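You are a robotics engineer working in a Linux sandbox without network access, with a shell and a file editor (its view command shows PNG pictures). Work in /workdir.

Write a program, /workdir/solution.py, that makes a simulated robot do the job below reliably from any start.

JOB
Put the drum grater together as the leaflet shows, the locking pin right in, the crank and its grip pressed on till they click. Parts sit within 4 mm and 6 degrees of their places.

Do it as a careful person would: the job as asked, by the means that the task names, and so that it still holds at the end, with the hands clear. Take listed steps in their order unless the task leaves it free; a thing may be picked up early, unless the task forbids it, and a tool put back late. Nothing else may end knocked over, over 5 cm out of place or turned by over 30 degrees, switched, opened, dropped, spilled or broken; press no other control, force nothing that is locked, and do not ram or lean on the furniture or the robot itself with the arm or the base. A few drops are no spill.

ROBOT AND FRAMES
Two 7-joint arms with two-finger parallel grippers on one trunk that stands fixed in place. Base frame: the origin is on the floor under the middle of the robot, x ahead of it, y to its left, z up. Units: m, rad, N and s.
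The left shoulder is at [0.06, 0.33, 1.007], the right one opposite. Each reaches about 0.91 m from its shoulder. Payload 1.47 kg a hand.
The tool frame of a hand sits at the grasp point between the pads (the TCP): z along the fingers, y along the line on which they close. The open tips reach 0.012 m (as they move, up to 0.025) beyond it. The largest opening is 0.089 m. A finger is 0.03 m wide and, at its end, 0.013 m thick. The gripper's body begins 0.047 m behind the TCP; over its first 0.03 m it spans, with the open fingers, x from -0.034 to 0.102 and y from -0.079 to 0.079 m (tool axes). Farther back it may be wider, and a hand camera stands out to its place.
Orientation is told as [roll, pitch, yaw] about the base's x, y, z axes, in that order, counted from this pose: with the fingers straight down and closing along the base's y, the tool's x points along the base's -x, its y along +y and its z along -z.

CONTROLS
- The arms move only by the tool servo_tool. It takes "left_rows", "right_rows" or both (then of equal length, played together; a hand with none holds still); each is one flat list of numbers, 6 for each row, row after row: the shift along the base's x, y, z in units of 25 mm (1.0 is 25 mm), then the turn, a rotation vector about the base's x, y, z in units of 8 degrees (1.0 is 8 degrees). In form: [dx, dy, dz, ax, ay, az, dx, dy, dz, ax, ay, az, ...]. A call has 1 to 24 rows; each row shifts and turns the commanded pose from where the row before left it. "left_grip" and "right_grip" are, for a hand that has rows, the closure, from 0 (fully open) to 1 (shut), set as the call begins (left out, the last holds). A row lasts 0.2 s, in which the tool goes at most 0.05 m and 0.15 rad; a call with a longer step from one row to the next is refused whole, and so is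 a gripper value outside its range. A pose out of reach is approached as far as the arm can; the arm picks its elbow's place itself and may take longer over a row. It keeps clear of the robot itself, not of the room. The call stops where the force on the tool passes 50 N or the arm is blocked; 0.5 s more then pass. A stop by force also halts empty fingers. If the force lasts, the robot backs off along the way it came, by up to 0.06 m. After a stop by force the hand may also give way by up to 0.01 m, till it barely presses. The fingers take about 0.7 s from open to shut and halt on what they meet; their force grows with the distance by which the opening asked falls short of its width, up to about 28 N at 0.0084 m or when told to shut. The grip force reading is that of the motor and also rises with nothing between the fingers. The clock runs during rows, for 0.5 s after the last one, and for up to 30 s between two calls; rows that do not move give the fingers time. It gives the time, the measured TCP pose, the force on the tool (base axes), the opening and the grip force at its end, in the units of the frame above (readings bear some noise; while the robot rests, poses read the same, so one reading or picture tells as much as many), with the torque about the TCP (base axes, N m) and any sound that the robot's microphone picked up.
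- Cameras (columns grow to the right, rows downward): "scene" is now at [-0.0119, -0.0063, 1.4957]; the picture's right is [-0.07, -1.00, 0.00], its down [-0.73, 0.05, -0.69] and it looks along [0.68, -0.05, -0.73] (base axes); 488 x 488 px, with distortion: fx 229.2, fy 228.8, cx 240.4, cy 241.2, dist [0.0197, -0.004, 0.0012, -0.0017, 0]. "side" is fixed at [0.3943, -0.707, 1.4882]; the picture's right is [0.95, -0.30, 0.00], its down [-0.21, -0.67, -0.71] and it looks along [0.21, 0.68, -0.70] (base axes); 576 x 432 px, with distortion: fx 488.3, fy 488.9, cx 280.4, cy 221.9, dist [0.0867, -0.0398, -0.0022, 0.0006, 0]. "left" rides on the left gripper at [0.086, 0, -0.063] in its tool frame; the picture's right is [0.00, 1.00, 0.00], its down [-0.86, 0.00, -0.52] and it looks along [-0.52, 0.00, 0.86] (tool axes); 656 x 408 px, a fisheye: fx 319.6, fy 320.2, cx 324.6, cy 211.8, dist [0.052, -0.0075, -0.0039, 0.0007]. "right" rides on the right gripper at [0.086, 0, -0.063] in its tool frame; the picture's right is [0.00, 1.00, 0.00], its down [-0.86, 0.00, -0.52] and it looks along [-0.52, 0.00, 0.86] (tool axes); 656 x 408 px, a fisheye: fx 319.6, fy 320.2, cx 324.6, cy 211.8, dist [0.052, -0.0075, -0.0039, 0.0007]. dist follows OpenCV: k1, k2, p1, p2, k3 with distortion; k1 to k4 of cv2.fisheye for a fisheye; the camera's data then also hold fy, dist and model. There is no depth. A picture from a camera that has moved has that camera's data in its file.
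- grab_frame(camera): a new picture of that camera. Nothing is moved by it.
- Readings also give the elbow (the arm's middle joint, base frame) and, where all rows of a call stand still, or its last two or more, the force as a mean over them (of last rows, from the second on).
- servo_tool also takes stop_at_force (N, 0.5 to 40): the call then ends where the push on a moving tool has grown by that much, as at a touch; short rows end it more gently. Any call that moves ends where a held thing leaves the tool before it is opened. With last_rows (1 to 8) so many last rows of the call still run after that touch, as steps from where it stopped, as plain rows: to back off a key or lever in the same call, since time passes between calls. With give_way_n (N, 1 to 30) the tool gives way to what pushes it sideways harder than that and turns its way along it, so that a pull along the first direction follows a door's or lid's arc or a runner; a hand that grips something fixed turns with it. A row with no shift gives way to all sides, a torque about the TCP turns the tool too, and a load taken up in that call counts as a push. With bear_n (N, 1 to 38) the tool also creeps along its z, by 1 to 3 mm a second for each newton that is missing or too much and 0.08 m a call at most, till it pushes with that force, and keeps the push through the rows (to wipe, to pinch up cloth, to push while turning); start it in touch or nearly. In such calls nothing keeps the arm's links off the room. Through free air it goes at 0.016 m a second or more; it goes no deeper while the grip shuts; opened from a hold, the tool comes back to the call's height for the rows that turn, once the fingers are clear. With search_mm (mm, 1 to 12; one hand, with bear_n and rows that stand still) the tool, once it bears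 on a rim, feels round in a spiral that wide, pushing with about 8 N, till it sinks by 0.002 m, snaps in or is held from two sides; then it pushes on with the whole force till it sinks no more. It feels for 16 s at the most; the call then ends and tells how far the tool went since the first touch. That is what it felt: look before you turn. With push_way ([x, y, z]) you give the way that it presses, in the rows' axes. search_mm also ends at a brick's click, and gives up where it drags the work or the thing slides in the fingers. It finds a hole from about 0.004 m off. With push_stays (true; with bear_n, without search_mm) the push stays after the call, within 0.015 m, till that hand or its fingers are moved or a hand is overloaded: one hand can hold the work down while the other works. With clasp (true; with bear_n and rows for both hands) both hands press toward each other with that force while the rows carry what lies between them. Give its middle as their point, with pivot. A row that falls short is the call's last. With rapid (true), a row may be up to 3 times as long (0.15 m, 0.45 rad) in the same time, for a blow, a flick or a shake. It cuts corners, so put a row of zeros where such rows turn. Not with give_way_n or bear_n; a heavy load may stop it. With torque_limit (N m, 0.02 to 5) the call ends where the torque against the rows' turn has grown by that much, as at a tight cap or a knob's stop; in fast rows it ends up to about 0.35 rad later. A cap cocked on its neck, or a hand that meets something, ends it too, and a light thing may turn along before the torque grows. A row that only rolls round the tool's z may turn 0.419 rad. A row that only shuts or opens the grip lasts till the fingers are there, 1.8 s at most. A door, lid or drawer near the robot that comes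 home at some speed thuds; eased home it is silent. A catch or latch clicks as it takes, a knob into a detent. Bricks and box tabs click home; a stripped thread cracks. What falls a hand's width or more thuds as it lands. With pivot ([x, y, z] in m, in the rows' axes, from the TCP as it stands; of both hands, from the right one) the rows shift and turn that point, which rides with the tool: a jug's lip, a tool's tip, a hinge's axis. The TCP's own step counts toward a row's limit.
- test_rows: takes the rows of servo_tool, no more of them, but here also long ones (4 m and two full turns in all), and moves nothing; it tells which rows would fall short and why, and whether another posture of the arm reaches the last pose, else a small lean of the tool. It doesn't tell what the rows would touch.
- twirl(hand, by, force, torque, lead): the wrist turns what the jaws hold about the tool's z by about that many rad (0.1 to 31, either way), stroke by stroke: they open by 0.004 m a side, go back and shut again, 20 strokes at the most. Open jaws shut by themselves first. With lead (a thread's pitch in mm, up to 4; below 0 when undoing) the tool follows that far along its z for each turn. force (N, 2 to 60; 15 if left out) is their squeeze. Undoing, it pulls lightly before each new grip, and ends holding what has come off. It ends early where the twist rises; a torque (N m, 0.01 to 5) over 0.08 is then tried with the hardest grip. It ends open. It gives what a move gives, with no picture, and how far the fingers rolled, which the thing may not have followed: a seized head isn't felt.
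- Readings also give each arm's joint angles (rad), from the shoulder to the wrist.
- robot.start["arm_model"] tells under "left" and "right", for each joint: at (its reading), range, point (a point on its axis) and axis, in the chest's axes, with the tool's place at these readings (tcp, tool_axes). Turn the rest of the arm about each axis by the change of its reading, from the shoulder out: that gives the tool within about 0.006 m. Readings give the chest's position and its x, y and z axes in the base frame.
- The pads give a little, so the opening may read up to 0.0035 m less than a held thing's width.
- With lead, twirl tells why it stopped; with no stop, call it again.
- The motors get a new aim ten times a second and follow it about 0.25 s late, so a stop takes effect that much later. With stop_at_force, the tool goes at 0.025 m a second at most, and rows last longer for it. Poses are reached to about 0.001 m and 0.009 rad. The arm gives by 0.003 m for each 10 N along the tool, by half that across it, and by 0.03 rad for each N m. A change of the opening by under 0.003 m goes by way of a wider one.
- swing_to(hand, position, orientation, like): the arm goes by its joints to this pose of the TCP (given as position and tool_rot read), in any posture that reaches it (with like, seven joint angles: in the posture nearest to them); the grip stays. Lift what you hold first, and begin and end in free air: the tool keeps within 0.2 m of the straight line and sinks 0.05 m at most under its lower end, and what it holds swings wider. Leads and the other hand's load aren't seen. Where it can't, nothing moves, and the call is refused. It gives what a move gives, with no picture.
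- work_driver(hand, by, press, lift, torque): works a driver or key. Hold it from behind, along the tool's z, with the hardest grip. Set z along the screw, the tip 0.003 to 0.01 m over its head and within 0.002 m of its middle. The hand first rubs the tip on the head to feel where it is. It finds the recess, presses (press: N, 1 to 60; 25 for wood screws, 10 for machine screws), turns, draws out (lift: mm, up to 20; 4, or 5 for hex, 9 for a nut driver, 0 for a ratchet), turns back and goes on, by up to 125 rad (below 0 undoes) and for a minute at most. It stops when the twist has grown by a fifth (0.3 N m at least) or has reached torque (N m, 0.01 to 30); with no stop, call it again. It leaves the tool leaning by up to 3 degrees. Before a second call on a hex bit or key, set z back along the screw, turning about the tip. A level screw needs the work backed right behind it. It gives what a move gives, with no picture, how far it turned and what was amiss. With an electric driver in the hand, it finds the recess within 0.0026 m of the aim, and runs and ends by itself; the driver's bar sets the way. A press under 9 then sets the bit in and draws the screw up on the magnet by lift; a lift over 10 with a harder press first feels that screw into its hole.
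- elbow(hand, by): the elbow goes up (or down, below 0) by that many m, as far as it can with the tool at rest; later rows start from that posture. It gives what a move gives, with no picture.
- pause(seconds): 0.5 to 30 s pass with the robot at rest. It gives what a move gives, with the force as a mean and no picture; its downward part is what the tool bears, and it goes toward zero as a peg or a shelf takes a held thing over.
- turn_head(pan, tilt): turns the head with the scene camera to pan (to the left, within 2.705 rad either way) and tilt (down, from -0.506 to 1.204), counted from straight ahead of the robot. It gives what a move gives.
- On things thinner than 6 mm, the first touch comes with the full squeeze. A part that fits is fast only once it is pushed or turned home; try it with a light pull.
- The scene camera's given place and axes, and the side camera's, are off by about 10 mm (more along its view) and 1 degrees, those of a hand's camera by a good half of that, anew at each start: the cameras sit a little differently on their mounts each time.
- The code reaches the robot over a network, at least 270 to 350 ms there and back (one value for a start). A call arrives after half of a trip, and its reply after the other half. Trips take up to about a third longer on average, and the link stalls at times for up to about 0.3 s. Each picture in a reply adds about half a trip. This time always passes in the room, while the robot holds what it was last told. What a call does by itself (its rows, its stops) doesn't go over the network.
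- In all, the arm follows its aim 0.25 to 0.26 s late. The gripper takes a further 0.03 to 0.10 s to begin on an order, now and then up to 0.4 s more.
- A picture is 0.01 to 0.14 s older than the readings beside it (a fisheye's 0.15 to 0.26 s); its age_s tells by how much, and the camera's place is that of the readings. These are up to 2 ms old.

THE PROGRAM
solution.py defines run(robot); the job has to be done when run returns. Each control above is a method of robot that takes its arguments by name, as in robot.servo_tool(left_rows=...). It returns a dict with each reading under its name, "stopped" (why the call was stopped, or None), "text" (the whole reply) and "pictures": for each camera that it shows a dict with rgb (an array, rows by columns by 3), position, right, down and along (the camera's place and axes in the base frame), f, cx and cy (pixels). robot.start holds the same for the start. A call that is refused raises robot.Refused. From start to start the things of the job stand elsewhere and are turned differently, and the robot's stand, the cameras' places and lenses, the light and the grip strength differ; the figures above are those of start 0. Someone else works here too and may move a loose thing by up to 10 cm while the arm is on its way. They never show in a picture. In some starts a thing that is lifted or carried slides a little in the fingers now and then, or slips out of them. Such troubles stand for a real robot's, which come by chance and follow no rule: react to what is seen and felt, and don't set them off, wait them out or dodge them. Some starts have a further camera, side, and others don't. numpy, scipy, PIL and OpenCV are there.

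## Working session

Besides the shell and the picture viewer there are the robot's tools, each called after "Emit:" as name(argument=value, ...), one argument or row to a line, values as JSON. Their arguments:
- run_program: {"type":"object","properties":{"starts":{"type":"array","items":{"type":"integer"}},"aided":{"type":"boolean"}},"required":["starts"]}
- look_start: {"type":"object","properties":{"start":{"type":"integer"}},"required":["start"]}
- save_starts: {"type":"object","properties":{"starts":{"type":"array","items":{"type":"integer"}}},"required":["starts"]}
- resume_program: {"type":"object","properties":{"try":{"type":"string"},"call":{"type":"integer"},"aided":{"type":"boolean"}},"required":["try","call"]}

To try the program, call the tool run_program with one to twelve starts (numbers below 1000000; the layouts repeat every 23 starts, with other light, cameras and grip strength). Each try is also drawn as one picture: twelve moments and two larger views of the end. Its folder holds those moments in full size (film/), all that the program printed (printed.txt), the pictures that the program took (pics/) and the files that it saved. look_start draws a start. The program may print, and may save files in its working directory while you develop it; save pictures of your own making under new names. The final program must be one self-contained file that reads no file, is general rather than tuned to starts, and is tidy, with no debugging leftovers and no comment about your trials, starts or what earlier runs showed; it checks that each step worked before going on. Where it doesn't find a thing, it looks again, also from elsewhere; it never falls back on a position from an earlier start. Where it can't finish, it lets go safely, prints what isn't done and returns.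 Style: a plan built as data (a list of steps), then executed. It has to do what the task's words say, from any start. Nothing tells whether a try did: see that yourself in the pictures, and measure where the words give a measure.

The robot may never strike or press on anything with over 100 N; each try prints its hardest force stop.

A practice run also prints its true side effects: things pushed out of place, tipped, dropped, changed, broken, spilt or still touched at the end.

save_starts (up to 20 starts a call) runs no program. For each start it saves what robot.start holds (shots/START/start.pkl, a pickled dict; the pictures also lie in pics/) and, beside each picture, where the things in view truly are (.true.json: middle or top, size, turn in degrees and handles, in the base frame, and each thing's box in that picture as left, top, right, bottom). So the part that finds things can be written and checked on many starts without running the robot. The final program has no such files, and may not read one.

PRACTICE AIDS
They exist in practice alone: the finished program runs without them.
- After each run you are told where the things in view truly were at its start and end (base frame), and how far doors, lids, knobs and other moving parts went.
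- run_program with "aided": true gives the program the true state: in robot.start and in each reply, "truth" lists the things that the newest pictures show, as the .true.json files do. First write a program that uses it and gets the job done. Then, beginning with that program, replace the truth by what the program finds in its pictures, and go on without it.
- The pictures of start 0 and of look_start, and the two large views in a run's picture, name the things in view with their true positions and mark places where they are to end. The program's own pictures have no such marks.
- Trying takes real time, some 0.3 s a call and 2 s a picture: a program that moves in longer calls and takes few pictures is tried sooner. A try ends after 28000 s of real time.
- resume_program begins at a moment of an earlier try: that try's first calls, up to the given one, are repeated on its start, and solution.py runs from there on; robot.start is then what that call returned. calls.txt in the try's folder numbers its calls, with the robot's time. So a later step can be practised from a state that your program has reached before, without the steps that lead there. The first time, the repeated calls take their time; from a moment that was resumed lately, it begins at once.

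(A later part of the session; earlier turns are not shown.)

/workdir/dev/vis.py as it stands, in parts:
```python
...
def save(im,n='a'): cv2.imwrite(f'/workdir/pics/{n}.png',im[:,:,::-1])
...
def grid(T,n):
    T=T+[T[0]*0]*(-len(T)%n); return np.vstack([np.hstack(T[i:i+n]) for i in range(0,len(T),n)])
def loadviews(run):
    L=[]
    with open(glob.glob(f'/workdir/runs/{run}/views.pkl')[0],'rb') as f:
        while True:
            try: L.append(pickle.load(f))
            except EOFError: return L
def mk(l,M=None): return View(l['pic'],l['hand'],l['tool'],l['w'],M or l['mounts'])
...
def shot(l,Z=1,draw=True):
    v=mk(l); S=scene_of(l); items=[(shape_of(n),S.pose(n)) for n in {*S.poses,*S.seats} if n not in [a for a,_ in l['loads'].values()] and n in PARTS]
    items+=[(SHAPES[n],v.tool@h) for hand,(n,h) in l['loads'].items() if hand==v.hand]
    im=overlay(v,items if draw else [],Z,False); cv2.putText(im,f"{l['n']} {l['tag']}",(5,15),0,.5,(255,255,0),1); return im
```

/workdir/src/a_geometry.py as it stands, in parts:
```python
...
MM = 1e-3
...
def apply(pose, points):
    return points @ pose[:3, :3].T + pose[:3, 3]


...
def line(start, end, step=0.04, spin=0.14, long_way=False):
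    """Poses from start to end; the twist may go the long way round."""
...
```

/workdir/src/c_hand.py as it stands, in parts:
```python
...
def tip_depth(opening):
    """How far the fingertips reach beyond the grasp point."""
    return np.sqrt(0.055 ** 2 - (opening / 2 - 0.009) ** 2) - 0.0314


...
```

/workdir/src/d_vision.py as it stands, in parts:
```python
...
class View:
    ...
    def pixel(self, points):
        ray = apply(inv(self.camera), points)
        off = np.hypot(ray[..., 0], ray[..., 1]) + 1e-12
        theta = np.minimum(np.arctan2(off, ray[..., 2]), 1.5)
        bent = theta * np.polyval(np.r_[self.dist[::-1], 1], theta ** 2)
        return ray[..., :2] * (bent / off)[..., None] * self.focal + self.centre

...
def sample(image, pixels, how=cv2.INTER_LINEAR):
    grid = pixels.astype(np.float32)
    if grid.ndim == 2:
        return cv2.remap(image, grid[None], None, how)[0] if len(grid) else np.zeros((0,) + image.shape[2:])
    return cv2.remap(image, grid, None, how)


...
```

Emit:
run_program(
  starts=[0,1,2,3,5,6,8,9],
  aided=true,
)

```text
start 0: the program ran to its end; ended at 130 s after 54 calls; force stops 0; side effects: grater tub is still touched; picture: runs/023_start0/film.png
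truly, at the start (base frame, m): grater foot middle [0.693, -0.039, 0.762], turned 167.0 degrees; catch tub middle [0.842, 0.344, 0.769], turned 4.0 degrees; grater column middle [0.527, -0.045, 0.788], turned 9.0 degrees; grater housing middle [0.872, 0.075, 0.8], turned 72.0 degrees; locking pin middle [0.621, 0.226, 0.752], turned -85.0 degrees; grater drum middle [0.691, 0.313, 0.767], turned 96.0 degrees; feed hopper middle [0.784, -0.294, 0.761], turned -68.0 degrees; food pusher middle [0.722, -0.416, 0.785], turned -79.0 degrees; grater crank middle [0.641, -0.292, 0.756], turned -13.0 degrees; crank grip middle [0.598, -0.381, 0.756], turned 76.0 degrees; drum tray middle [0.706, 0.309, 0.746], turned -85.0 degrees
truly, at the end (base frame, m): grater foot middle [0.623, 0.014, 0.762], turned -93.0 degrees; catch tub middle [0.627, 0.074, 0.821], turned -91.0 degrees; grater column middle [0.527, -0.045, 0.788], turned 9.0 degrees; grater housing middle [0.872, 0.075, 0.8], turned 72.0 degrees; locking pin middle [0.622, 0.226, 0.752], turned -85.0 degrees; grater drum middle [0.691, 0.313, 0.768], turned 6.0 degrees; feed hopper middle [0.784, -0.294, 0.761], turned -68.0 degrees; food pusher middle [0.722, -0.416, 0.785], turned -79.0 degrees; grater crank middle [0.641, -0.292, 0.756], turned -13.0 degrees; crank grip middle [0.598, -0.381, 0.756], turned 76.0 degrees; drum tray middle [0.707, 0.309, 0.746], turned -85.0 degrees; crank tray middle [0.724, -0.35, 0.746], turned -103.0 degrees; grater leaflet middle [1.044, -0.02, 0.873], turned -93.0 degrees
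Setback with the tub: the tub can't be made out in the fingers
   try: r = f(self, *a, **k)
             ~^^^^^^^^^^^^^^^
  File "solution.py", line 1712, in attempt
    self.let_go()
    ~~~~~~~~~~~^^
  File "solution.py", line 1784, in g
    try: r = f(self, *a, **k)
             ~^^^^^^^^^^^^^^^
  File "solution.py", line 1703, in let_go
    self.carry(move)
    ~~~~~~~~~~^^^^^^
  File "solution.py", line 1784, in g
    try: r = f(self, *a, **k)
             ~^^^^^^^^^^^^^^^
  File "solution.py", line 1510, in carry
    goal = move.target @ inv(self.loads[move.hand][1])
           ^^^^^^^^^^^
AttributeError: 'NoneType' object has no attribute 'target'

start 1: the program ran to its end; ended at 130 s after 54 calls; force stops 0; side effects: grater tub is still touched; picture: runs/023_start1/film.png
truly, at the start (base frame, m): grater foot middle [0.626, -0.083, 0.762], turned 85.0 degrees; catch tub middle [0.847, 0.262, 0.769], turned -2.0 degrees; grater column middle [0.649, 0.372, 0.788], turned -101.0 degrees; grater housing middle [0.854, -0.061, 0.8], turned -34.0 degrees; locking pin middle [0.658, 0.146, 0.752], turned -98.0 degrees; grater drum middle [0.745, 0.216, 0.767], turned 80.0 degrees; feed hopper middle [0.757, -0.359, 0.761], turned 83.0 degrees; food pusher middle [0.85, -0.359, 0.785], turned -21.0 degrees; grater crank middle [0.639, -0.409, 0.756], turned 5.0 degrees; crank grip middle [0.627, -0.508, 0.756], turned 96.0 degrees; drum tray middle [0.759, 0.209, 0.746], turned -97.0 degrees
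truly, at the end (base frame, m): grater foot middle [0.636, -0.056, 0.762], turned -87.0 degrees; catch tub middle [0.63, 0.007, 0.818], turned -87.0 degrees; grater column middle [0.649, 0.372, 0.788], turned -101.0 degrees; grater housing middle [0.854, -0.061, 0.8], turned -34.0 degrees; locking pin middle [0.658, 0.146, 0.752], turned -98.0 degrees; grater drum middle [0.745, 0.216, 0.767], turned 84.0 degrees; feed hopper middle [0.757, -0.359, 0.761], turned 83.0 degrees; food pusher middle [0.85, -0.359, 0.785], turned -21.0 degrees; grater crank middle [0.639, -0.409, 0.756], turned 5.0 degrees; crank grip middle [0.627, -0.508, 0.756], turned 96.0 degrees; drum tray middle [0.759, 0.209, 0.746], turned -97.0 degrees; crank tray middle [0.736, -0.438, 0.746], turned -85.0 degrees; grater leaflet middle [1.067, -0.112, 0.873], turned -88.0 degrees
Setback with the tub: the tub can't be made out in the fingers
   try: r = f(self, *a, **k)
             ~^^^^^^^^^^^^^^^
  File "solution.py", line 1712, in attempt
    self.let_go()
    ~~~~~~~~~~~^^
  File "solution.py", line 1784, in g
    try: r = f(self, *a, **k)
             ~^^^^^^^^^^^^^^^
  File "solution.py", line 1703, in let_go
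    self.carry(move)
    ~~~~~~~~~~^^^^^^
  File "solution.py", line 1784, in g
    try: r = f(self, *a, **k)
             ~^^^^^^^^^^^^^^^
  File "solution.py", line 1510, in carry
    goal = move.target @ inv(self.loads[move.hand][1])
           ^^^^^^^^^^^
AttributeError: 'NoneType' object has no attribute 'target'

start 2: the program ran to its end; ended at 861 s after 441 calls; force stops 0; side effects: none; picture: runs/023_start2/film.png
truly, at the start (base frame, m): grater foot middle [0.641, -0.062, 0.762], turned 74.0 degrees; catch tub middle [0.727, 0.29, 0.769], turned -176.0 degrees; grater column middle [0.583, 0.273, 0.792], turned -102.0 degrees; grater housing middle [0.818, -0.033, 0.8], turned -120.0 degrees; locking pin middle [0.553, 0.205, 0.752], turned -98.0 degrees; grater drum middle [0.641, 0.274, 0.767], turned 60.0 degrees; feed hopper middle [0.678, -0.276, 0.761], turned 174.0 degrees; food pusher middle [0.78, -0.418, 0.785], turned -11.0 degrees; grater crank middle [0.549, -0.333, 0.756], turned -1.0 degrees; crank grip middle [0.528, -0.43, 0.756], turned 90.0 degrees; crank tray middle [0.643, -0.371, 0.746], turned -91.0 degrees
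truly, at the end (base frame, m): grater foot middle [0.536, 0.009, 0.762], turned -87.0 degrees; catch tub middle [0.532, 0.068, 0.781], turned 93.0 degrees; grater column middle [0.537, -0.016, 0.804], turned -87.0 degrees; grater housing middle [0.537, -0.014, 0.88], turned -87.0 degrees; locking pin middle [0.519, -0.016, 0.835], turned -87.0 degrees; grater drum middle [0.537, -0.012, 0.885], turned -177.0 degrees; feed hopper middle [0.538, -0.014, 0.944], turned -87.0 degrees; food pusher middle [0.878, -0.437, 0.757], turned -176.0 degrees; grater crank middle [0.542, -0.083, 0.854], turned -4.0 degrees; crank grip middle [0.543, -0.104, 0.823], turned 3.0 degrees; crank tray middle [0.642, -0.376, 0.746], turned -90.0 degrees; drum tray middle [0.655, 0.265, 0.746], turned -98.0 degrees
Setback with the crank: the crank would not go in
Setback with the pusher: the pusher is not where it was
Setback with the pusher: the pusher was not found
Setback with the pusher: the pusher was not found
Setback with the pusher: the pusher was not found
Setback with the pusher: the pusher was not found
Not done: pusher

start 3: the program ran to its end; ended at 376 s after 163 calls; force stops 0; side effects: none; picture: runs/023_start3/film.png
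truly, at the start (base frame, m): grater foot middle [0.703, -0.081, 0.762], turned -37.0 degrees; catch tub middle [0.742, 0.234, 0.769], turned -51.0 degrees; grater column middle [0.488, 0.023, 0.788], turned -42.0 degrees; grater housing middle [0.767, -0.542, 0.8], turned 71.0 degrees; locking pin middle [0.548, 0.192, 0.752], turned -97.0 degrees; grater drum middle [0.634, 0.263, 0.767], turned 82.0 degrees; feed hopper middle [0.739, -0.293, 0.761], turned 129.0 degrees; food pusher middle [0.496, -0.148, 0.781], turned -70.0 degrees; grater crank middle [0.557, -0.362, 0.756], turned 6.0 degrees; crank grip middle [0.546, -0.461, 0.756], turned 95.0 degrees; drum tray middle [0.648, 0.255, 0.746], turned -97.0 degrees; crank tray middle [0.655, -0.389, 0.746], turned -84.0 degrees
truly, at the end (base frame, m): grater foot middle [0.589, -0.061, 0.762], turned -93.0 degrees; catch tub middle [0.742, 0.234, 0.769], turned -51.0 degrees; grater column middle [0.488, 0.023, 0.788], turned -42.0 degrees; grater housing middle [0.767, -0.542, 0.8], turned 71.0 degrees; locking pin middle [0.548, 0.192, 0.752], turned -97.0 degrees; grater drum middle [0.634, 0.263, 0.767], turned 82.0 degrees; feed hopper middle [0.739, -0.293, 0.761], turned 129.0 degrees; food pusher middle [0.496, -0.148, 0.781], turned -70.0 degrees; grater crank middle [0.557, -0.362, 0.756], turned 6.0 degrees; crank grip middle [0.546, -0.461, 0.756], turned 95.0 degrees; crank tray middle [0.655, -0.389, 0.746], turned -84.0 degrees; drum tray middle [0.648, 0.255, 0.746], turned -97.0 degrees
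Setback with the tub: the tub is not where it was
Setback with the tub: the tub is not where it was
Setback with the tub: the tub is not where it was
Setback with the tub: the tub is not where it was
Setback with the tub: the tub is not where it was
Not done: tub, column, housing, pin, drum, crank, grip, hopper, pusher

start 5: the program ran to its end; ended at 527 s after 246 calls; force stops 0; side effects: none; picture: runs/023_start5/film.png
truly, at the start (base frame, m): grater foot middle [0.53, -0.045, 0.762], turned 118.0 degrees; catch tub middle [0.689, 0.229, 0.769], turned -169.0 degrees; grater column middle [0.804, 0.206, 0.788], turned 162.0 degrees; grater housing middle [0.716, -0.174, 0.8], turned 73.0 degrees; locking pin middle [0.491, 0.146, 0.752], turned -89.0 degrees; grater drum middle [0.567, 0.228, 0.767], turned 90.0 degrees; feed hopper middle [0.664, -0.406, 0.761], turned 6.0 degrees; food pusher middle [0.503, -0.531, 0.781], turned -128.0 degrees; grater crank middle [0.521, -0.298, 0.756], turned 1.0 degrees; crank grip middle [0.502, -0.395, 0.756], turned 90.0 degrees; crank tray middle [0.616, -0.332, 0.746], turned -89.0 degrees; drum tray middle [0.582, 0.222, 0.746], turned -89.0 degrees
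truly, at the end (base frame, m): grater foot middle [0.495, -0.044, 0.762], turned -95.0 degrees; catch tub middle [0.5, 0.013, 0.781], turned 86.0 degrees; grater column middle [0.493, -0.069, 0.804], turned 85.0 degrees; grater housing middle [0.494, -0.068, 0.88], turned -95.0 degrees; locking pin middle [0.478, -0.067, 0.835], turned -95.0 degrees; grater drum middle [0.567, 0.227, 0.768], turned 162.0 degrees; feed hopper middle [0.664, -0.406, 0.761], turned 6.0 degrees; food pusher middle [0.503, -0.531, 0.781], turned -128.0 degrees; grater crank middle [0.521, -0.298, 0.756], turned 1.0 degrees; crank grip middle [0.502, -0.395, 0.756], turned 90.0 degrees; crank tray middle [0.616, -0.332, 0.746], turned -89.0 degrees; drum tray middle [0.582, 0.222, 0.746], turned -89.0 degrees
Setback with the drum: the drum is not where it was
Setback with the drum: the drum is not where it was
Setback with the drum: the drum is not where it was
Setback with the drum: the drum is not where it was
Setback with the drum: the drum is not where it was
Not done: drum, crank, grip, hopper, pusher

start 6: the program ran to its end; ended at 1016 s after 521 calls; force stops 0; side effects: none; picture: runs/023_start6/film.png
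truly, at the start (base frame, m): grater foot middle [0.562, 0.014, 0.762], turned -14.0 degrees; catch tub middle [0.731, 0.387, 0.769], turned 160.0 degrees; grater column middle [0.584, 0.158, 0.788], turned 142.0 degrees; grater housing middle [0.647, -0.316, 0.804], turned 132.0 degrees; locking pin middle [0.509, 0.273, 0.752], turned -93.0 degrees; grater drum middle [0.59, 0.35, 0.767], turned 87.0 degrees; feed hopper middle [0.588, -0.191, 0.761], turned -88.0 degrees; food pusher middle [0.522, -0.302, 0.785], turned -14.0 degrees; grater crank middle [0.492, -0.203, 0.756], turned 2.0 degrees; crank grip middle [0.475, -0.301, 0.756], turned 92.0 degrees; crank tray middle [0.587, -0.236, 0.746], turned -88.0 degrees; drum tray middle [0.605, 0.343, 0.746], turned -93.0 degrees
truly, at the end (base frame, m): grater foot middle [0.478, 0.015, 0.762], turned -86.0 degrees; catch tub middle [0.474, 0.073, 0.781], turned 94.0 degrees; grater column middle [0.48, -0.01, 0.804], turned 95.0 degrees; grater housing middle [0.479, -0.01, 0.88], turned -85.0 degrees; locking pin middle [0.462, -0.011, 0.835], turned -85.0 degrees; grater drum middle [0.479, -0.008, 0.885], turned -141.0 degrees; feed hopper middle [0.588, -0.191, 0.761], turned -88.0 degrees; food pusher middle [0.522, -0.302, 0.785], turned -14.0 degrees; grater crank middle [0.646, -0.06, 0.752], turned -150.0 degrees; crank grip middle [0.475, -0.301, 0.756], turned 91.0 degrees; drum tray middle [0.605, 0.343, 0.746], turned -93.0 degrees; crank tray middle [0.587, -0.236, 0.746], turned -88.0 degrees
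Setback with the crank: the crank would not go in
Setback with the crank: the crank would not go in
Setback with the crank: the crank would not go in
Setback with the crank: the crank would not go in
Setback with the crank: the crank would not go in
Not done: crank, grip, hopper, pusher

start 8: the program ran to its end; ended at 630 s after 300 calls; force stops 0; side effects: none; picture: runs/023_start8/film.png
truly, at the start (base frame, m): grater foot middle [0.744, -0.014, 0.762], turned -132.0 degrees; catch tub middle [0.691, 0.242, 0.769], turned -175.0 degrees; grater column middle [0.53, 0.128, 0.788], turned 163.0 degrees; grater housing middle [0.658, -0.435, 0.804], turned -82.0 degrees; locking pin middle [0.54, 0.217, 0.752], turned -89.0 degrees; grater drum middle [0.616, 0.299, 0.767], turned 88.0 degrees; feed hopper middle [0.753, -0.389, 0.761], turned 15.0 degrees; food pusher middle [0.585, -0.388, 0.785], turned -96.0 degrees; grater crank middle [0.547, -0.32, 0.756], turned 8.0 degrees; crank grip middle [0.54, -0.419, 0.756], turned 96.0 degrees; drum tray middle [0.631, 0.293, 0.746], turned -89.0 degrees; crank tray middle [0.646, -0.344, 0.746], turned -82.0 degrees
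truly, at the end (base frame, m): grater foot middle [0.537, -0.033, 0.762], turned -96.0 degrees; catch tub middle [0.543, 0.024, 0.781], turned -96.0 degrees; grater column middle [0.535, -0.058, 0.804], turned 83.0 degrees; grater housing middle [0.535, -0.058, 0.88], turned -97.0 degrees; locking pin middle [0.518, -0.056, 0.835], turned -98.0 degrees; grater drum middle [0.535, -0.056, 0.885], turned 173.0 degrees; feed hopper middle [0.534, -0.059, 0.944], turned 83.0 degrees; food pusher middle [0.535, -0.059, 0.949], turned -98.0 degrees; grater crank middle [0.527, -0.127, 0.854], turned -13.0 degrees; crank grip middle [0.525, -0.147, 0.823], turned -7.0 degrees; crank tray middle [0.645, -0.344, 0.746], turned -82.0 degrees; drum tray middle [0.631, 0.292, 0.746], turned -89.0 degrees
The grater is put together.

start 9: the program ran to its end; ended at 578 s after 303 calls; force stops 0; side effects: grater crank on the floor; picture: runs/023_start9/film.png
truly, at the start (base frame, m): grater foot middle [0.609, -0.004, 0.762], turned -172.0 degrees; catch tub middle [0.761, 0.392, 0.769], turned -123.0 degrees; grater column middle [0.58, 0.116, 0.788], turned 21.0 degrees; grater housing middle [0.868, -0.002, 0.8], turned 84.0 degrees; locking pin middle [0.587, 0.239, 0.752], turned -89.0 degrees; grater drum middle [0.663, 0.321, 0.767], turned 89.0 degrees; feed hopper middle [0.799, -0.115, 0.757], turned 34.0 degrees; food pusher middle [0.659, -0.141, 0.781], turned -122.0 degrees; grater crank middle [0.602, -0.29, 0.756], turned -6.0 degrees; crank grip middle [0.57, -0.384, 0.756], turned 82.0 degrees; drum tray middle [0.678, 0.316, 0.746], turned -89.0 degrees
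truly, at the end (base frame, m): grater foot middle [0.581, -0.029, 0.762], turned -106.0 degrees; catch tub middle [0.597, 0.026, 0.781], turned -106.0 degrees; grater column middle [0.575, -0.054, 0.804], turned 74.0 degrees; grater housing middle [0.575, -0.052, 0.88], turned -106.0 degrees; locking pin middle [0.557, -0.048, 0.835], turned -106.0 degrees; grater drum middle [0.575, -0.051, 0.885], turned 171.0 degrees; feed hopper middle [0.799, -0.115, 0.757], turned 34.0 degrees; food pusher middle [0.659, -0.141, 0.781], turned -122.0 degrees; grater crank middle [0.296, -0.067, 0.012], turned 160.0 degrees; crank grip middle [0.57, -0.384, 0.756], turned 83.0 degrees; drum tray middle [0.678, 0.316, 0.746], turned -89.0 degrees; crank tray middle [0.691, -0.337, 0.746], turned -96.0 degrees; processor work bowl middle [0.15, 0.71, 0.961], turned -90.0 degrees
Setback with the crank: the crank does not sit right
Setback with the crank: the crank was not found
Setback with the crank: the crank was not found
Setback with the crank: the crank was not found
Setback with the crank: the crank was not found
Not done: crank, grip, hopper, pusher
```

```bash
cd /workdir; for s in 6 9 2 8; do echo == $s; dev/L 023_start$s | awk '/brace left/{f=1} /SETBACK|attempt grip/{if(f)exit} f{print; if(++n>22)exit}' | cut -c1-210 | grep -v "reach_down\|line_up\|home_in"; done
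```

```text
== 6
153 326s brace left drum
155 330s . servo lx16 p[473.9 55.8 958.1] F[ 0.5 0.1 -0.2] w60.9 rx0 p[ 515.6 -109.3 912.8] F[-0.2 0.1 -0.4] w11.6 
158 336s . servo lx14 p[473.7 56. 894.3] F[ 0.7 -0.3 -0.3] w60.9 rx0 p[ 515.6 -109.3 912.8] F[ 0.1 0. -0.7] w11.6 sf7 
159 338s . servo lx1 p[473.7 56.1 894.3] F[-1.2 -0.2 -0.2] w45.8 rx0 p[ 515.6 -109.3 912.8] F[-0.3 0.7 0.2] w11.6 
160 339s . servo lx3 p[473.8 54.9 894.9] F[-0.8 1.9 1.1] w45.8 rx0 p[ 515.6 -109.3 912.8] F[ 0.3 0.3 -0.9] w11.6 sf4 
162 340s fit_held crank -> score0.76 d[-0.9 -0.1 -0.7] r[-0. -0.1 -0.2] err[ 0.5 -0.3 0.7] yaw-0.2 tilt90 
162 340s fit_assembly -> score0.52 seen601 err[-0.5 -1.1 0.8] yaw0.7 tilt0 
163 345s . servo lx0 p[474.3 56.1 894.3] F[-0.2 6.1 1. ] w45.8 rx15 p[514.8 -74.6 910.6] F[ 0.1 -4.4 2. ] w11.6 sf18 
163 345s push right 21 1.50 18 -> 1.1
164 347s . servo lx0 p[474.3 57.3 894.2] F[-0.9 7.2 0.7] w45.8 rx3 p[514.8 -72.6 910.7] F[ 1. -7.7 2.8] w11.6 T[-13. -1. 16.] T[21. 8. 8.] sf18 
165 348s . servo lx0 p[474.4 58.4 894. ] F[-0.7 9.8 0.6] w45.8 rx3 p[514.9 -71. 911.1] F[ 1.3 -10. 2.9] w11.6 T[-9. 1. 15.] T[17. 9. 14.] sf18 
166 350s . servo lx0 p[474.4 59.6 894. ] F[-0.4 11.7 0.2] w45.8 rx3 p[515.5 -69.6 911.5] F[ 0.2 -11.8 3.8] w11.6 T[-10. -1. 20.] T[12. 10. 27.] sf18 
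167 351s . servo lx0 p[474.5 60.6 893.9] F[-0.6 12.5 1.5] w45.8 rx3 p[516.2 -67.7 911.7] F[ 0. -15. 7.6] w11.6 T[-7. 5. 17.] T[ 9. 11. 39.] sf18 
168 353s . servo lx0 p[474.9 61.4 893.8] F[-0.9 15. 2.6] w45.8 rx3 p[516.3 -66.4 911.9] F[ 0.8 -17.9 7.3] w11.6 T[-6. 1. 11.] T[ 8. 14. 37.] sf18 
169 356s . servo lx0 p[473.6 53.9 895. ] F[0.9 1.6 0.6] w45.8 rx11 p[ 515.8 -109.4 910.7] F[ 0.1 -0.9 -0.6] w11.6 T[13. 4. 2.] T[-2. 3. 2.] 
171 357s fit_held crank -> score0.75 d[-0.4 -0.1 -0. ] r[-0. 0.1 -0.2] err[ 0.3 -0.4 0.9] yaw-0.0 tilt90 
171 357s fit_assembly -> score0.47 seen594 err[-0.4 -1.5 0.8] yaw1.4 tilt0 
172 362s . servo lx0 p[474.1 56.2 894.4] F[-0.8 6. 0.5] w45.8 rx15 p[514.4 -73.7 911.4] F[ 0.7 -3.6 0.9] w11.6 sf18 
== 9
165 354s brace left drum
167 359s . servo lx15 p[593. 9.7 960.3] F[-0.1 0. 1. ] w60.2 rx0 p[ 575.6 -159.5 912.4] F[-0.1 0.1 0. ] w12.1 
170 365s . servo lx15 p[592.1 9.8 893.6] F[ 0.2 -0.7 0.1] w60.2 rx0 p[ 575.7 -159.6 912.4] F[ 0.7 -0.4 -0.3] w12.1 sf7 
171 367s . servo lx1 p[592.2 10. 893.6] F[ 0.5 -0.3 -0.8] w46.0 rx0 p[ 575.7 -159.6 912.4] F[-0.9 -0.2 -0.2] w12.1 
172 368s . servo lx2 p[591.6 9.2 894.4] F[0.2 3.5 2.1] w46.0 rx0 p[ 575.7 -159.5 912.4] F[ 0.3 -0.6 -0.3] w12.1 sf4 
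174 369s fit_held crank -> score0.73 d[-1.1 -0.5 0. ] r[-0.1 0.1 -1.1] err[ 0.7 -0.8 0.8] yaw0.5 tilt90 
174 369s fit_assembly -> score0.51 seen565 err[ 0.3 -2.8 0.8] yaw1.1 tilt0 
175 374s . servo lx0 p[591.7 9.9 893.9] F[0.1 4.2 1.1] w46.0 rx15 p[ 586. -127.5 910.4] F[-0.9 -4.1 0.2] w12.1 sf18 
175 374s push right 21 1.50 18 -> 1.6
176 376s . servo lx0 p[592.6 10.9 894. ] F[1. 5.6 0.7] w46.0 rx3 p[ 586.8 -126. 910.9] F[-0.8 -6.6 1.3] w12.1 T[-10. 3. 1.] T[ 4. -2. 11.] sf18 
177 377s . servo lx0 p[593. 11.9 894.1] F[1.2 8.2 0.7] w46.0 rx3 p[ 587.3 -124.7 911.3] F[-2.2 -8.9 2.6] w12.1 T[-11. 2. 4.] T[ 4. 2. 20.] sf18 
178 379s . servo lx0 p[593.3 12.9 893.9] F[2.8 8. 0.7] w46.0 rx3 p[ 588.6 -123.3 911.5] F[ -3.8 -10.3 4. ] w12.1 T[-9. 5. 10.] T[ 5. 5. 25.] sf18 
179 380s . servo lx0 p[593.9 14.2 894. ] F[ 2.5 8.8 -0.6] w46.0 rx3 p[ 589.7 -121.4 911.6] F[ -4. -12.5 3.9] w12.1 T[-8. 3. 6.] T[10. 5. 31.] sf18 
180 382s . servo lx0 p[594.8 15.8 893.8] F[ 3.7 10.3 0.2] w46.0 rx3 p[ 590.7 -119.4 911.8] F[ -5.7 -13.2 6.2] w12.1 T[-6. 4. 14.] T[16. 6. 35.] sf18 
181 385s . servo lx0 p[591.6 8.7 894.2] F[0.2 3.5 0.7] w46.0 rx11 p[ 576.4 -163.5 911.2] F[ 0. 0.6 -1.4] w12.1 T[16. -5. -5.] T[0. 1. 1.] 
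183 386s fit_held crank -> score0.74 d[-0.1 -0.1 -0.4] r[-0. 1. -0.1] err[ 0.5 -0.6 0.6] yaw1.3 tilt90 
183 386s fit_assembly -> score0.51 seen548 err[ 0.1 -2.2 0.8] yaw1.3 tilt0 
184 391s . servo lx0 p[592. 10.8 893.4] F[ 0.8 5.3 -0.7] w46.0 rx15 p[ 585.5 -125.2 911.8] F[-0.5 -3.5 1.1] w12.1 sf18 
== 2
170 364s brace left drum
172 369s . servo lx16 p[533.3 49. 958.7] F[-0.6 0.2 0.5] w60.7 rx0 p[ 572.8 -116.1 912. ] F[0.6 0.4 0.2] w12.2 
175 374s . servo lx13 p[534. 47.1 893.8] F[-0.7 0. 0.8] w60.7 rx0 p[ 572.8 -116.3 912. ] F[-0.1 -0.1 -0.3] w12.2 sf7 
176 376s . servo lx1 p[534. 47.2 894. ] F[0.1 0.5 0.2] w46.0 rx0 p[ 572.8 -116.3 912. ] F[ 0.1 0.3 -0.8] w12.2 
177 378s . servo lx3 p[535.5 46.2 894.5] F[-0.4 1.9 1.7] w46.0 rx0 p[ 572.8 -116.2 912. ] F[ 0.4 -0.1 -0.8] w12.2 sf4 
179 379s fit_held crank -> score0.75 d[-1.5 0.2 0.5] r[ 0. -0.5 0.5] err[2.5 0.2 0.6] yaw-0.4 tilt90 
179 379s fit_assembly -> score0.53 seen543 err[2.5 0.5 0.8] yaw1.1 tilt0 
180 384s . servo lx0 p[534.6 46.9 893.8] F[-0.6 4.9 3.1] w46.0 rx15 p[571.5 -81.5 912.5] F[ 0.6 -3.9 -1. ] w12.2 sf18 
180 384s push right 21 1.50 18 -> 2.7
181 385s . servo lx0 p[535.1 48.3 893.5] F[-1. 6.3 1.2] w46.0 rx3 p[571.9 -79.3 912.8] F[ 0.9 -6.7 0.7] w12.2 T[-18. 2. -2.] T[ 4. -4. 8.] sf18 
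182 387s . servo lx0 p[534.8 49.3 893. ] F[-3.1 7.6 1.9] w46.0 rx3 p[571.5 -77.8 913.3] F[ 2. -7.7 -0.7] w12.2 T[-19. -6. -9.] T[-3. -6. 14.] sf18 
183 388s . servo lx0 p[534.6 50.2 892.5] F[-2.2 9.5 2.6] w46.0 rx3 p[571.6 -76. 913.9] F[ 2.5 -10.5 1.2] w12.2 T[-18. -1. -10.] T[-4. -4. 15.] sf18 
184 390s . servo lx0 p[534.8 51.6 892.2] F[-3.6 11.1 1.8] w46.0 rx3 p[571.4 -74. 914.5] F[ 3.5 -11.1 0.6] w12.2 T[-12. 0. -13.] T[-8. 2. 16.] sf18 
185 391s . servo lx0 p[534.6 52.3 891.8] F[-3. 11.6 1.5] w46.0 rx3 p[571.1 -72.8 915. ] F[ 1.9 -13.1 2.3] w12.2 T[-12. 1. -17.] T[-7. 1. 21.] sf18 
186 394s . servo lx0 p[534.6 46.5 893.5] F[-1. 3.6 1.2] w46.0 rx11 p[ 571.6 -117.4 913. ] F[ 0.9 0. -0.1] w12.2 T[21. 6. -1.] T[ 0. -4. 1.] 
188 395s fit_held crank -> score0.77 d[-0.4 -0.1 0.6] r[-0. -0.1 -0.3] err[2.6 0.8 0.4] yaw-0.1 tilt90 
188 395s fit_assembly -> score0.51 seen566 err[2.8 0.4 0.8] yaw1.1 tilt0 
189 400s . servo lx0 p[534.4 47.5 892.6] F[-1.5 6.2 0.2] w46.0 rx15 p[570.8 -79.6 913.1] F[ 1.8 -4.1 0.2] w12.2 sf18 
== 8
191 422s brace left drum
193 426s . servo lx15 p[543.9 10.3 960.9] F[0.7 0.6 0.5] w60.5 rx0 p[ 560.7 -165.8 907.2] F[ 0.6 0.3 -0.1] w12.1 
196 432s . servo lx15 p[543.2 8.1 892.9] F[ 0.2 -0.5 -0.7] w60.5 rx0 p[ 560.7 -165.9 907.2] F[0.4 0.1 0.2] w12.1 sf7 
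197 433s . servo lx1 p[543. 8.2 893.1] F[-1.5 -0.5 -0.7] w45.7 rx0 p[ 560.7 -165.9 907.2] F[ 0. 0.8 -0.7] w12.1 
198 435s . servo lx5 p[542.7 3.7 894.4] F[0.4 1.3 1.1] w45.7 rx0 p[ 560.7 -165.9 907.2] F[ 0.4 -0.2 0.1] w12.1 sf4 
200 437s fit_held crank -> score0.64 d[0.2 0.7 0.8] r[ 0.1 -2.3 1. ] err[0.7 0.5 0.2] yaw-0.8 tilt90 
200 437s fit_assembly -> score0.51 seen489 err[ 1.5 -2.3 0.7] yaw-0.9 tilt0 
201 442s . servo lx0 p[542.5 3.9 894.1] F[-0.3 2.7 1.8] w45.7 rx16 p[ 563.8 -128.4 906.9] F[ 0.2 -1.1 -0.2] w12.1 sf18 
201 442s push right 21 1.50 18 -> -1.4
202 443s . servo lx0 p[542.3 4.9 893.4] F[-1.4 4.4 1.5] w45.7 rx3 p[ 564.7 -126.8 906.3] F[ 0.9 -3.2 -0.2] w12.1 T[-2. 2. 9.] T[ -6. 1. -22.] sf18 heard: snap
202 443s release right
203 444s . servo lx0 p[542.6 5.2 893.5] F[-2. 4.3 1.7] w45.7 rx1 p[ 564.6 -126.3 906.7] F[ 0.2 -3.5 0.3] w17.7 
204 447s . servo lx0 p[542.6 3.8 894.1] F[-0.1 3.4 2.4] w45.7 rx7 p[ 565.8 -125.4 971.6] F[-0.1 -0.2 -0.5] w18.2 
204 447s release left
205 448s . servo lx1 p[542.5 2.8 893.9] F[-0.1 0.2 0.3] w61.5 
206 450s . servo lx7 p[543.4 3.8 959. ] F[ 0.1 -0.4 0.5] w61.5 
206 450s inspect crank right
210 456s . servo lx14 p[ 466.6 411.2 1008.7] F[ 0. -0.5 0.2] w61.5 T[2. 2. 2.] 
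212 463s . servo rx24 p[ 538.3 -144.9 972.1] F[ 0.3 -0.2 0.5] w88.9 T[ 0. -1. 1.] 
213 468s . servo rx18 p[ 519.7 -161.5 936.9] F[ 0.9 0. -0.3] w88.9 T[ 0. -1. -2.] 
```

```bash
cd /workdir; dev/L 023_start9 | grep -B22 -m1 "SETBACK" | cut -c1-220; cd dev; python - <<'EOF'
from vis import *
L=loadviews('023_start9'); idx=[k for k,l in enumerate(L) if l['tag'].startswith('inspect crank')]
for k in idx: print(k,L[k]['n'],[(t['centre'],t['yaw'],t['tilt']) for t in L[k]['truth'] if t['name']=='grater crank'])
k0=[k for k,l in enumerate(L) if l['tag'].startswith('line_up crank')][-1]
save(grid([shot(L[k],1,False) for k in [k0]+idx],2))
EOF
```

```text
183 386s fit_assembly -> score0.51 seen548 err[ 0.1 -2.2 0.8] yaw1.3 tilt0 
183 386s home_in crank right 
184 391s . servo lx0 p[592. 10.8 893.4] F[ 0.8 5.3 -0.7] w46.0 rx15 p[ 585.5 -125.2 911.8] F[-0.5 -3.5 1.1] w12.1 sf18 
184 391s push right 21 1.50 18 -> 0.2
185 393s . servo lx0 p[592.5 11.7 893.5] F[ 1.6 7.1 -0.6] w46.0 rx3 p[ 586.9 -124.1 911.8] F[-1.5 -6.8 2.4] w12.1 T[-5. 4. 4.] T[13. -5. 13.] sf18 
186 394s . servo lx0 p[593.3 13.2 893.5] F[ 2. 7.7 -0.1] w46.0 rx3 p[ 588.1 -122.3 911.9] F[-2.9 -8.5 2.9] w12.1 T[-6. 7. 11.] T[21. -3. 13.] sf18 
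187 396s . servo lx0 p[593.7 13.8 893.5] F[2.4 9.5 1.3] w46.0 rx3 p[ 588.7 -121. 912.3] F[ -3.8 -10. 2.4] w12.1 T[-8. 8. 11.] T[13. -1. 23.] sf18 
188 398s . servo lx0 p[594. 15.4 893.3] F[2.6 9.7 0.7] w46.0 rx3 p[ 589.3 -119.6 912.5] F[ -3. -13. 4.8] w12.1 T[-10. 6. 7.] T[18. 2. 28.] sf18 
189 400s . servo lx0 p[594.2 16.1 893.4] F[ 2.1 11.7 1. ] w46.0 rx3 p[ 590.1 -117.9 912.5] F[ -4.2 -15.3 5.5] w12.1 T[-6. 5. -2.] T[ 7. 10. 31.] sf18 heard: snap
189 400s release right
190 401s . servo lx0 p[594.5 17.2 891.3] F[ 3.8 13.2 -0.6] w46.0 rx1 p[ 590.5 -117.2 911.8] F[ -4. -13.3 3.8] w16.7 heard: pop, thud
191 404s . servo lx0 p[591.1 8.7 893.5] F[0.4 3.7 1.3] w46.0 rx8 p[ 574.2 -103.7 954.6] F[ 0.4 -0.8 0.3] w18.8 heard: thud
191 404s release left
192 405s . servo lx1 p[591. 7.3 893.5] F[-0.8 -0.4 -0.6] w62.4 
193 408s . servo lx8 p[592.5 8.7 959.3] F[ 2.2 2. -1.3] w62.4 
193 408s inspect crank right
197 415s . servo lx14 p[ 467.8 410.2 1009.4] F[0.2 0.3 0.4] w62.4 T[ 0. -1. -2.] 
199 421s . servo rx24 p[ 559.4 -129.9 980.7] F[ 1. -0.2 0.1] w88.3 T[ 1. -2. 3.] 
200 426s . servo rx20 p[ 546.9 -151. 935.8] F[-0.8 -0.4 -0.8] w88.3 T[ 0. -3. 3.] 
204 432s . servo rx11 p[ 551.3 -153.8 935.7] F[-0.4 -0.6 0. ] w88.3 T[ 2. -2. -1.] 
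206 433s fit_assembly -> score0.65 seen1338 err[ 0.1 -0.3 0.8] yaw0.6 tilt0 
206 433s sits crank -> False err[234.1 -48.4 889.5] yaw4.8 tilt90 at[ 96.5 -26.3 161.5] r[-123.4 -0.6 -0.5]
206 433s SETBACK the crank does not sit right
40 195 [([0.296, -0.067, 0.012], 160.0, 90)]
41 202 [([0.296, -0.067, 0.012], 160.0, 90)]
42 206 [([0.296, -0.067, 0.012], 160.0, 90)]
```

View /workdir/pics/a.png

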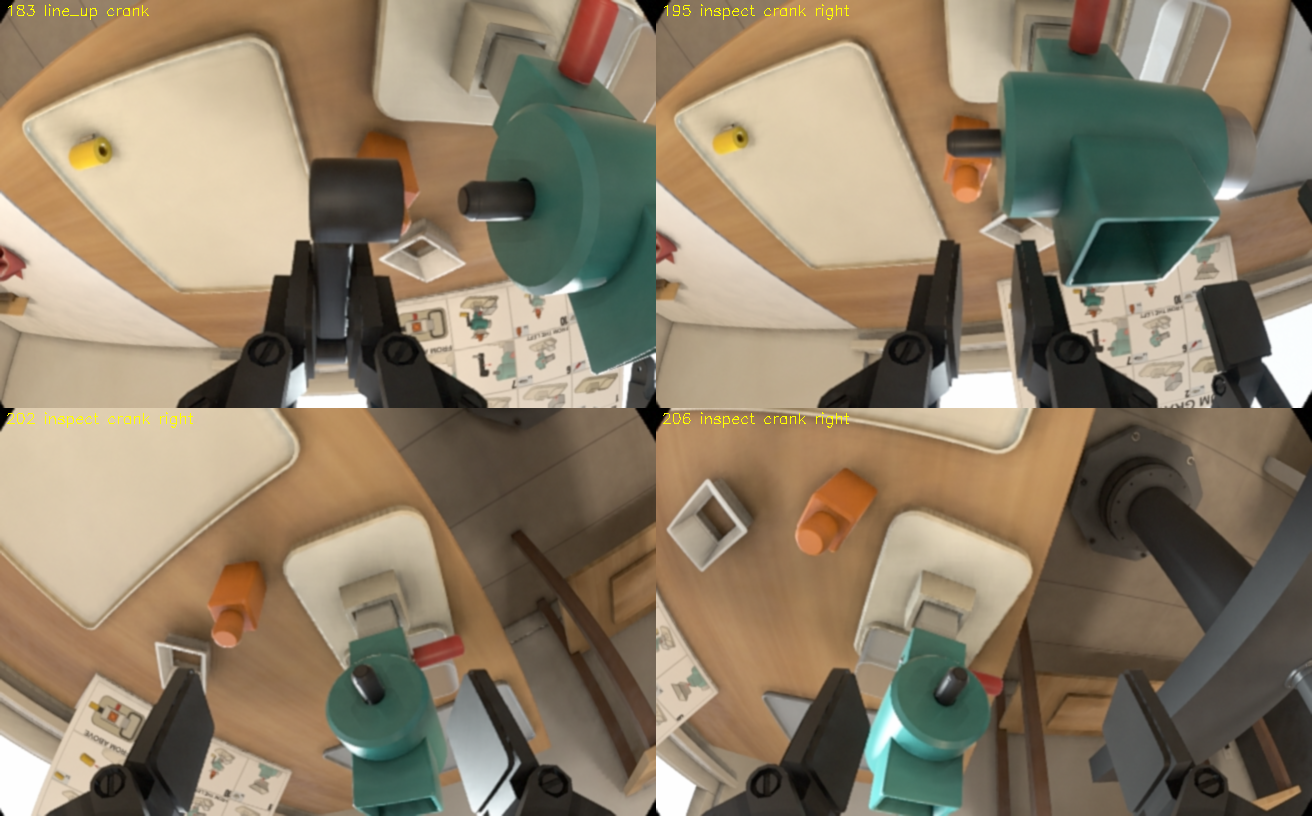

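```bash
cd /workdir/dev; python - <<'EOF'
from vis import *
L=loadviews('023_start9'); k0=[k for k,l in enumerate(L) if l['tag'].startswith('line_up crank')][-1]
T=[]
for k in (k0,k0+1,k0+2):
    v=mk(L[k]); w=v.opening; tip=tip_depth(w)/MM; pad=w/2/MM
    row=[]
    for x in (15,10):
        ys=np.arange(0,45,.125); ts=np.arange(-6,62,.125)
        P=np.stack(np.broadcast_arrays(x,pad+ys[None,:]-4,tip-ts[:,None]),2)*MM
        im=(255*(sample(v.rgb,v.pixel(apply(v.tool,P)),cv2.INTER_CUBIC).clip(0,255)/255)**.45).astype(np.uint8).copy()
        for t in range(0,60,10): cv2.line(im,(0,int((t+6)*8)),(12,int((t+6)*8)),(255,0,0),1); cv2.putText(im,str(t),(12,int((t+6)*8)+4),0,.4,(255,255,0),1)
        for y in (0,13,20,30): cv2.line(im,(int((y+4)*8),0),(int((y+4)*8),im.shape[0]),(0,255,0),1)
        row.append(im)
    T+=row
save(grid(T[:4],4))
EOF
```

```text
(no output)
```

View /workdir/pics/a.png

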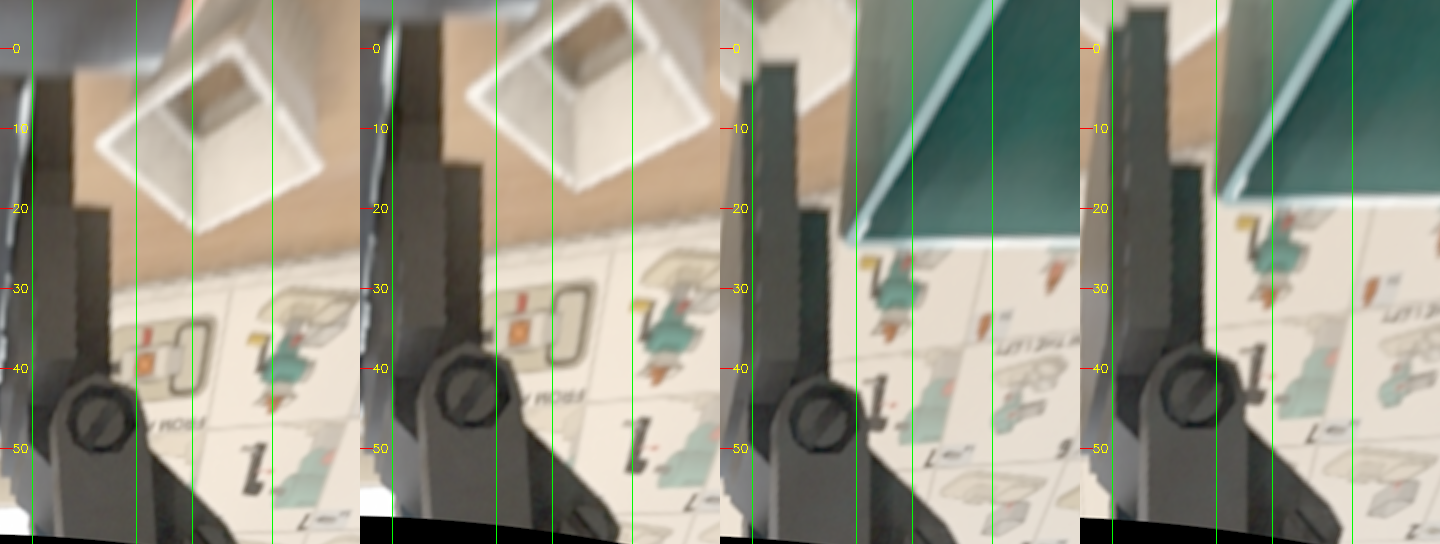

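```bash
cd /workdir; for s in 0 3 5 2; do echo == $s; dev/L 023_start$s | grep -B9 -m1 "SETBACK the [tdp]" | cut -c1-180; done; cd dev; python - <<'EOF'
from vis import *
T=[]
for s,tag,k in ((0,'line_up tub',0),(0,'take tub',0),(3,'approach tub',0),(5,'approach drum',0),(2,'approach pusher',0),(2,'take pusher',0)):
    L=loadviews(f'023_start{s}'); idx=[k for k,l in enumerate(L) if l['tag'].startswith(tag)]; print(s,tag,idx)
    if idx: T.append(shot(L[idx[k]],1,True))
save(grid(T,2))
EOF
```

```text
== 0
 45 112s reach_down left 
 46 117s . servo lx13 p[837.8 342. 793.8] F[ 0.1 0.3 -0.1] w88.9 sf7 
 48 119s still_there tub -> True score0.56 seen417 err[ 1.1 -2.3 -0. ] yaw-0.2 tilt0 
 49 121s . servo lx1 p[838.6 341.2 794.4] F[-0.3 0.1 0.6] w61.9 
 50 123s . servo lx3 p[838. 342.2 813.5] F[-0.4 -0.3 0. ] w61.9 
 50 123s carry 
 52 128s . servo lx16 p[625. 69.5 846.9] F[-1. -0.3 -0.1] w61.9 
 52 128s line_up 
 54 129s fit_held tub -> score0.28 d[5.8 0.5 6.3] r[-0.6 -2.9 -0.4] err[ 4.5 -5.1 -6.9] yaw-0.8 tilt24 
 54 129s SETBACK the tub can't be made out in the fingers
== 3
 36 102s . servo rx8 p[585.4 -83.3 812.5] F[ 0.7 -0.7 0.2] w0.0 
 37 103s . servo rx3 p[585.2 -82.6 867.9] F[ 0.5 0.9 -0.7] w88.9 
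 39 104s refit_foot -> [589.8 -59.8] -93.0 err[0.8 1.2 0.7] yaw0.0 tilt0 
 39 104s foot_move -> 
 39 104s attempt tub
 39 104s next_move tub -> 
 39 104s approach 
 41 111s . servo rx18 p[ 467.3 -411. 1008.6] F[-0.3 -0.1 -0.1] w88.9 
 43 116s . servo lx18 p[726. 222.1 856.2] F[ 0.4 0.4 -0.1] w70.0 
 45 118s SETBACK the tub is not where it was
== 5
121 296s . servo lx7 p[422.9 -63.2 915.8] F[-0.5 -0.3 -0.2] w31.7 
121 296s inspect pin left
123 297s fit_assembly -> score0.63 seen534 err[ 2.7 -0.9 0.8] yaw0.4 tilt0 
123 297s sits pin -> True err[ 2.8 -0.6 0.5] yaw0.4 tilt92 at[ 23.9 -16.4 95.9] r[ 0.2 -0.3 89.8]
123 297s attempt drum
123 297s next_move drum -> 
123 297s approach 
125 304s . servo lx24 p[502.9 132.3 991.8] F[0. 0.7 1.1] w60.5 
126 310s . servo lx24 p[567.7 290.7 840.3] F[ 1.1 -0.4 -0.2] w60.5 
128 311s SETBACK the drum is not where it was
== 2
338 720s . servo rx1 p[537.5 -13.8 966.2] F[ 0.7 -0.7 0.2] w73.2 
339 722s . servo rx7 p[ 536.6 -17.3 1027.1] F[0.1 0.4 0.4] w73.2 
339 722s inspect hopper right
341 724s fit_assembly -> score0.57 seen405 err[0.5 2.1 0.8] yaw-0.1 tilt0 
341 724s sits hopper -> True err[-0.3 1.1 0. ] yaw-0.1 tilt0 at[ 26.3 0.8 186.7] r[-0.5 0.9 0.1]
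341 724s attempt pusher
341 724s next_move pusher -> 
341 724s approach 
343 731s . servo rx22 p[ 759.9 -413.4 892.9] F[-0.1 -0.1 0.6] w37.4 
345 732s SETBACK the pusher is not where it was
0 line_up tub [14]
0 take tub [13]
3 approach tub [12, 21, 30, 39, 48]
5 approach drum [29, 38, 47, 56, 65]
2 approach pusher [71]
2 take pusher []
```

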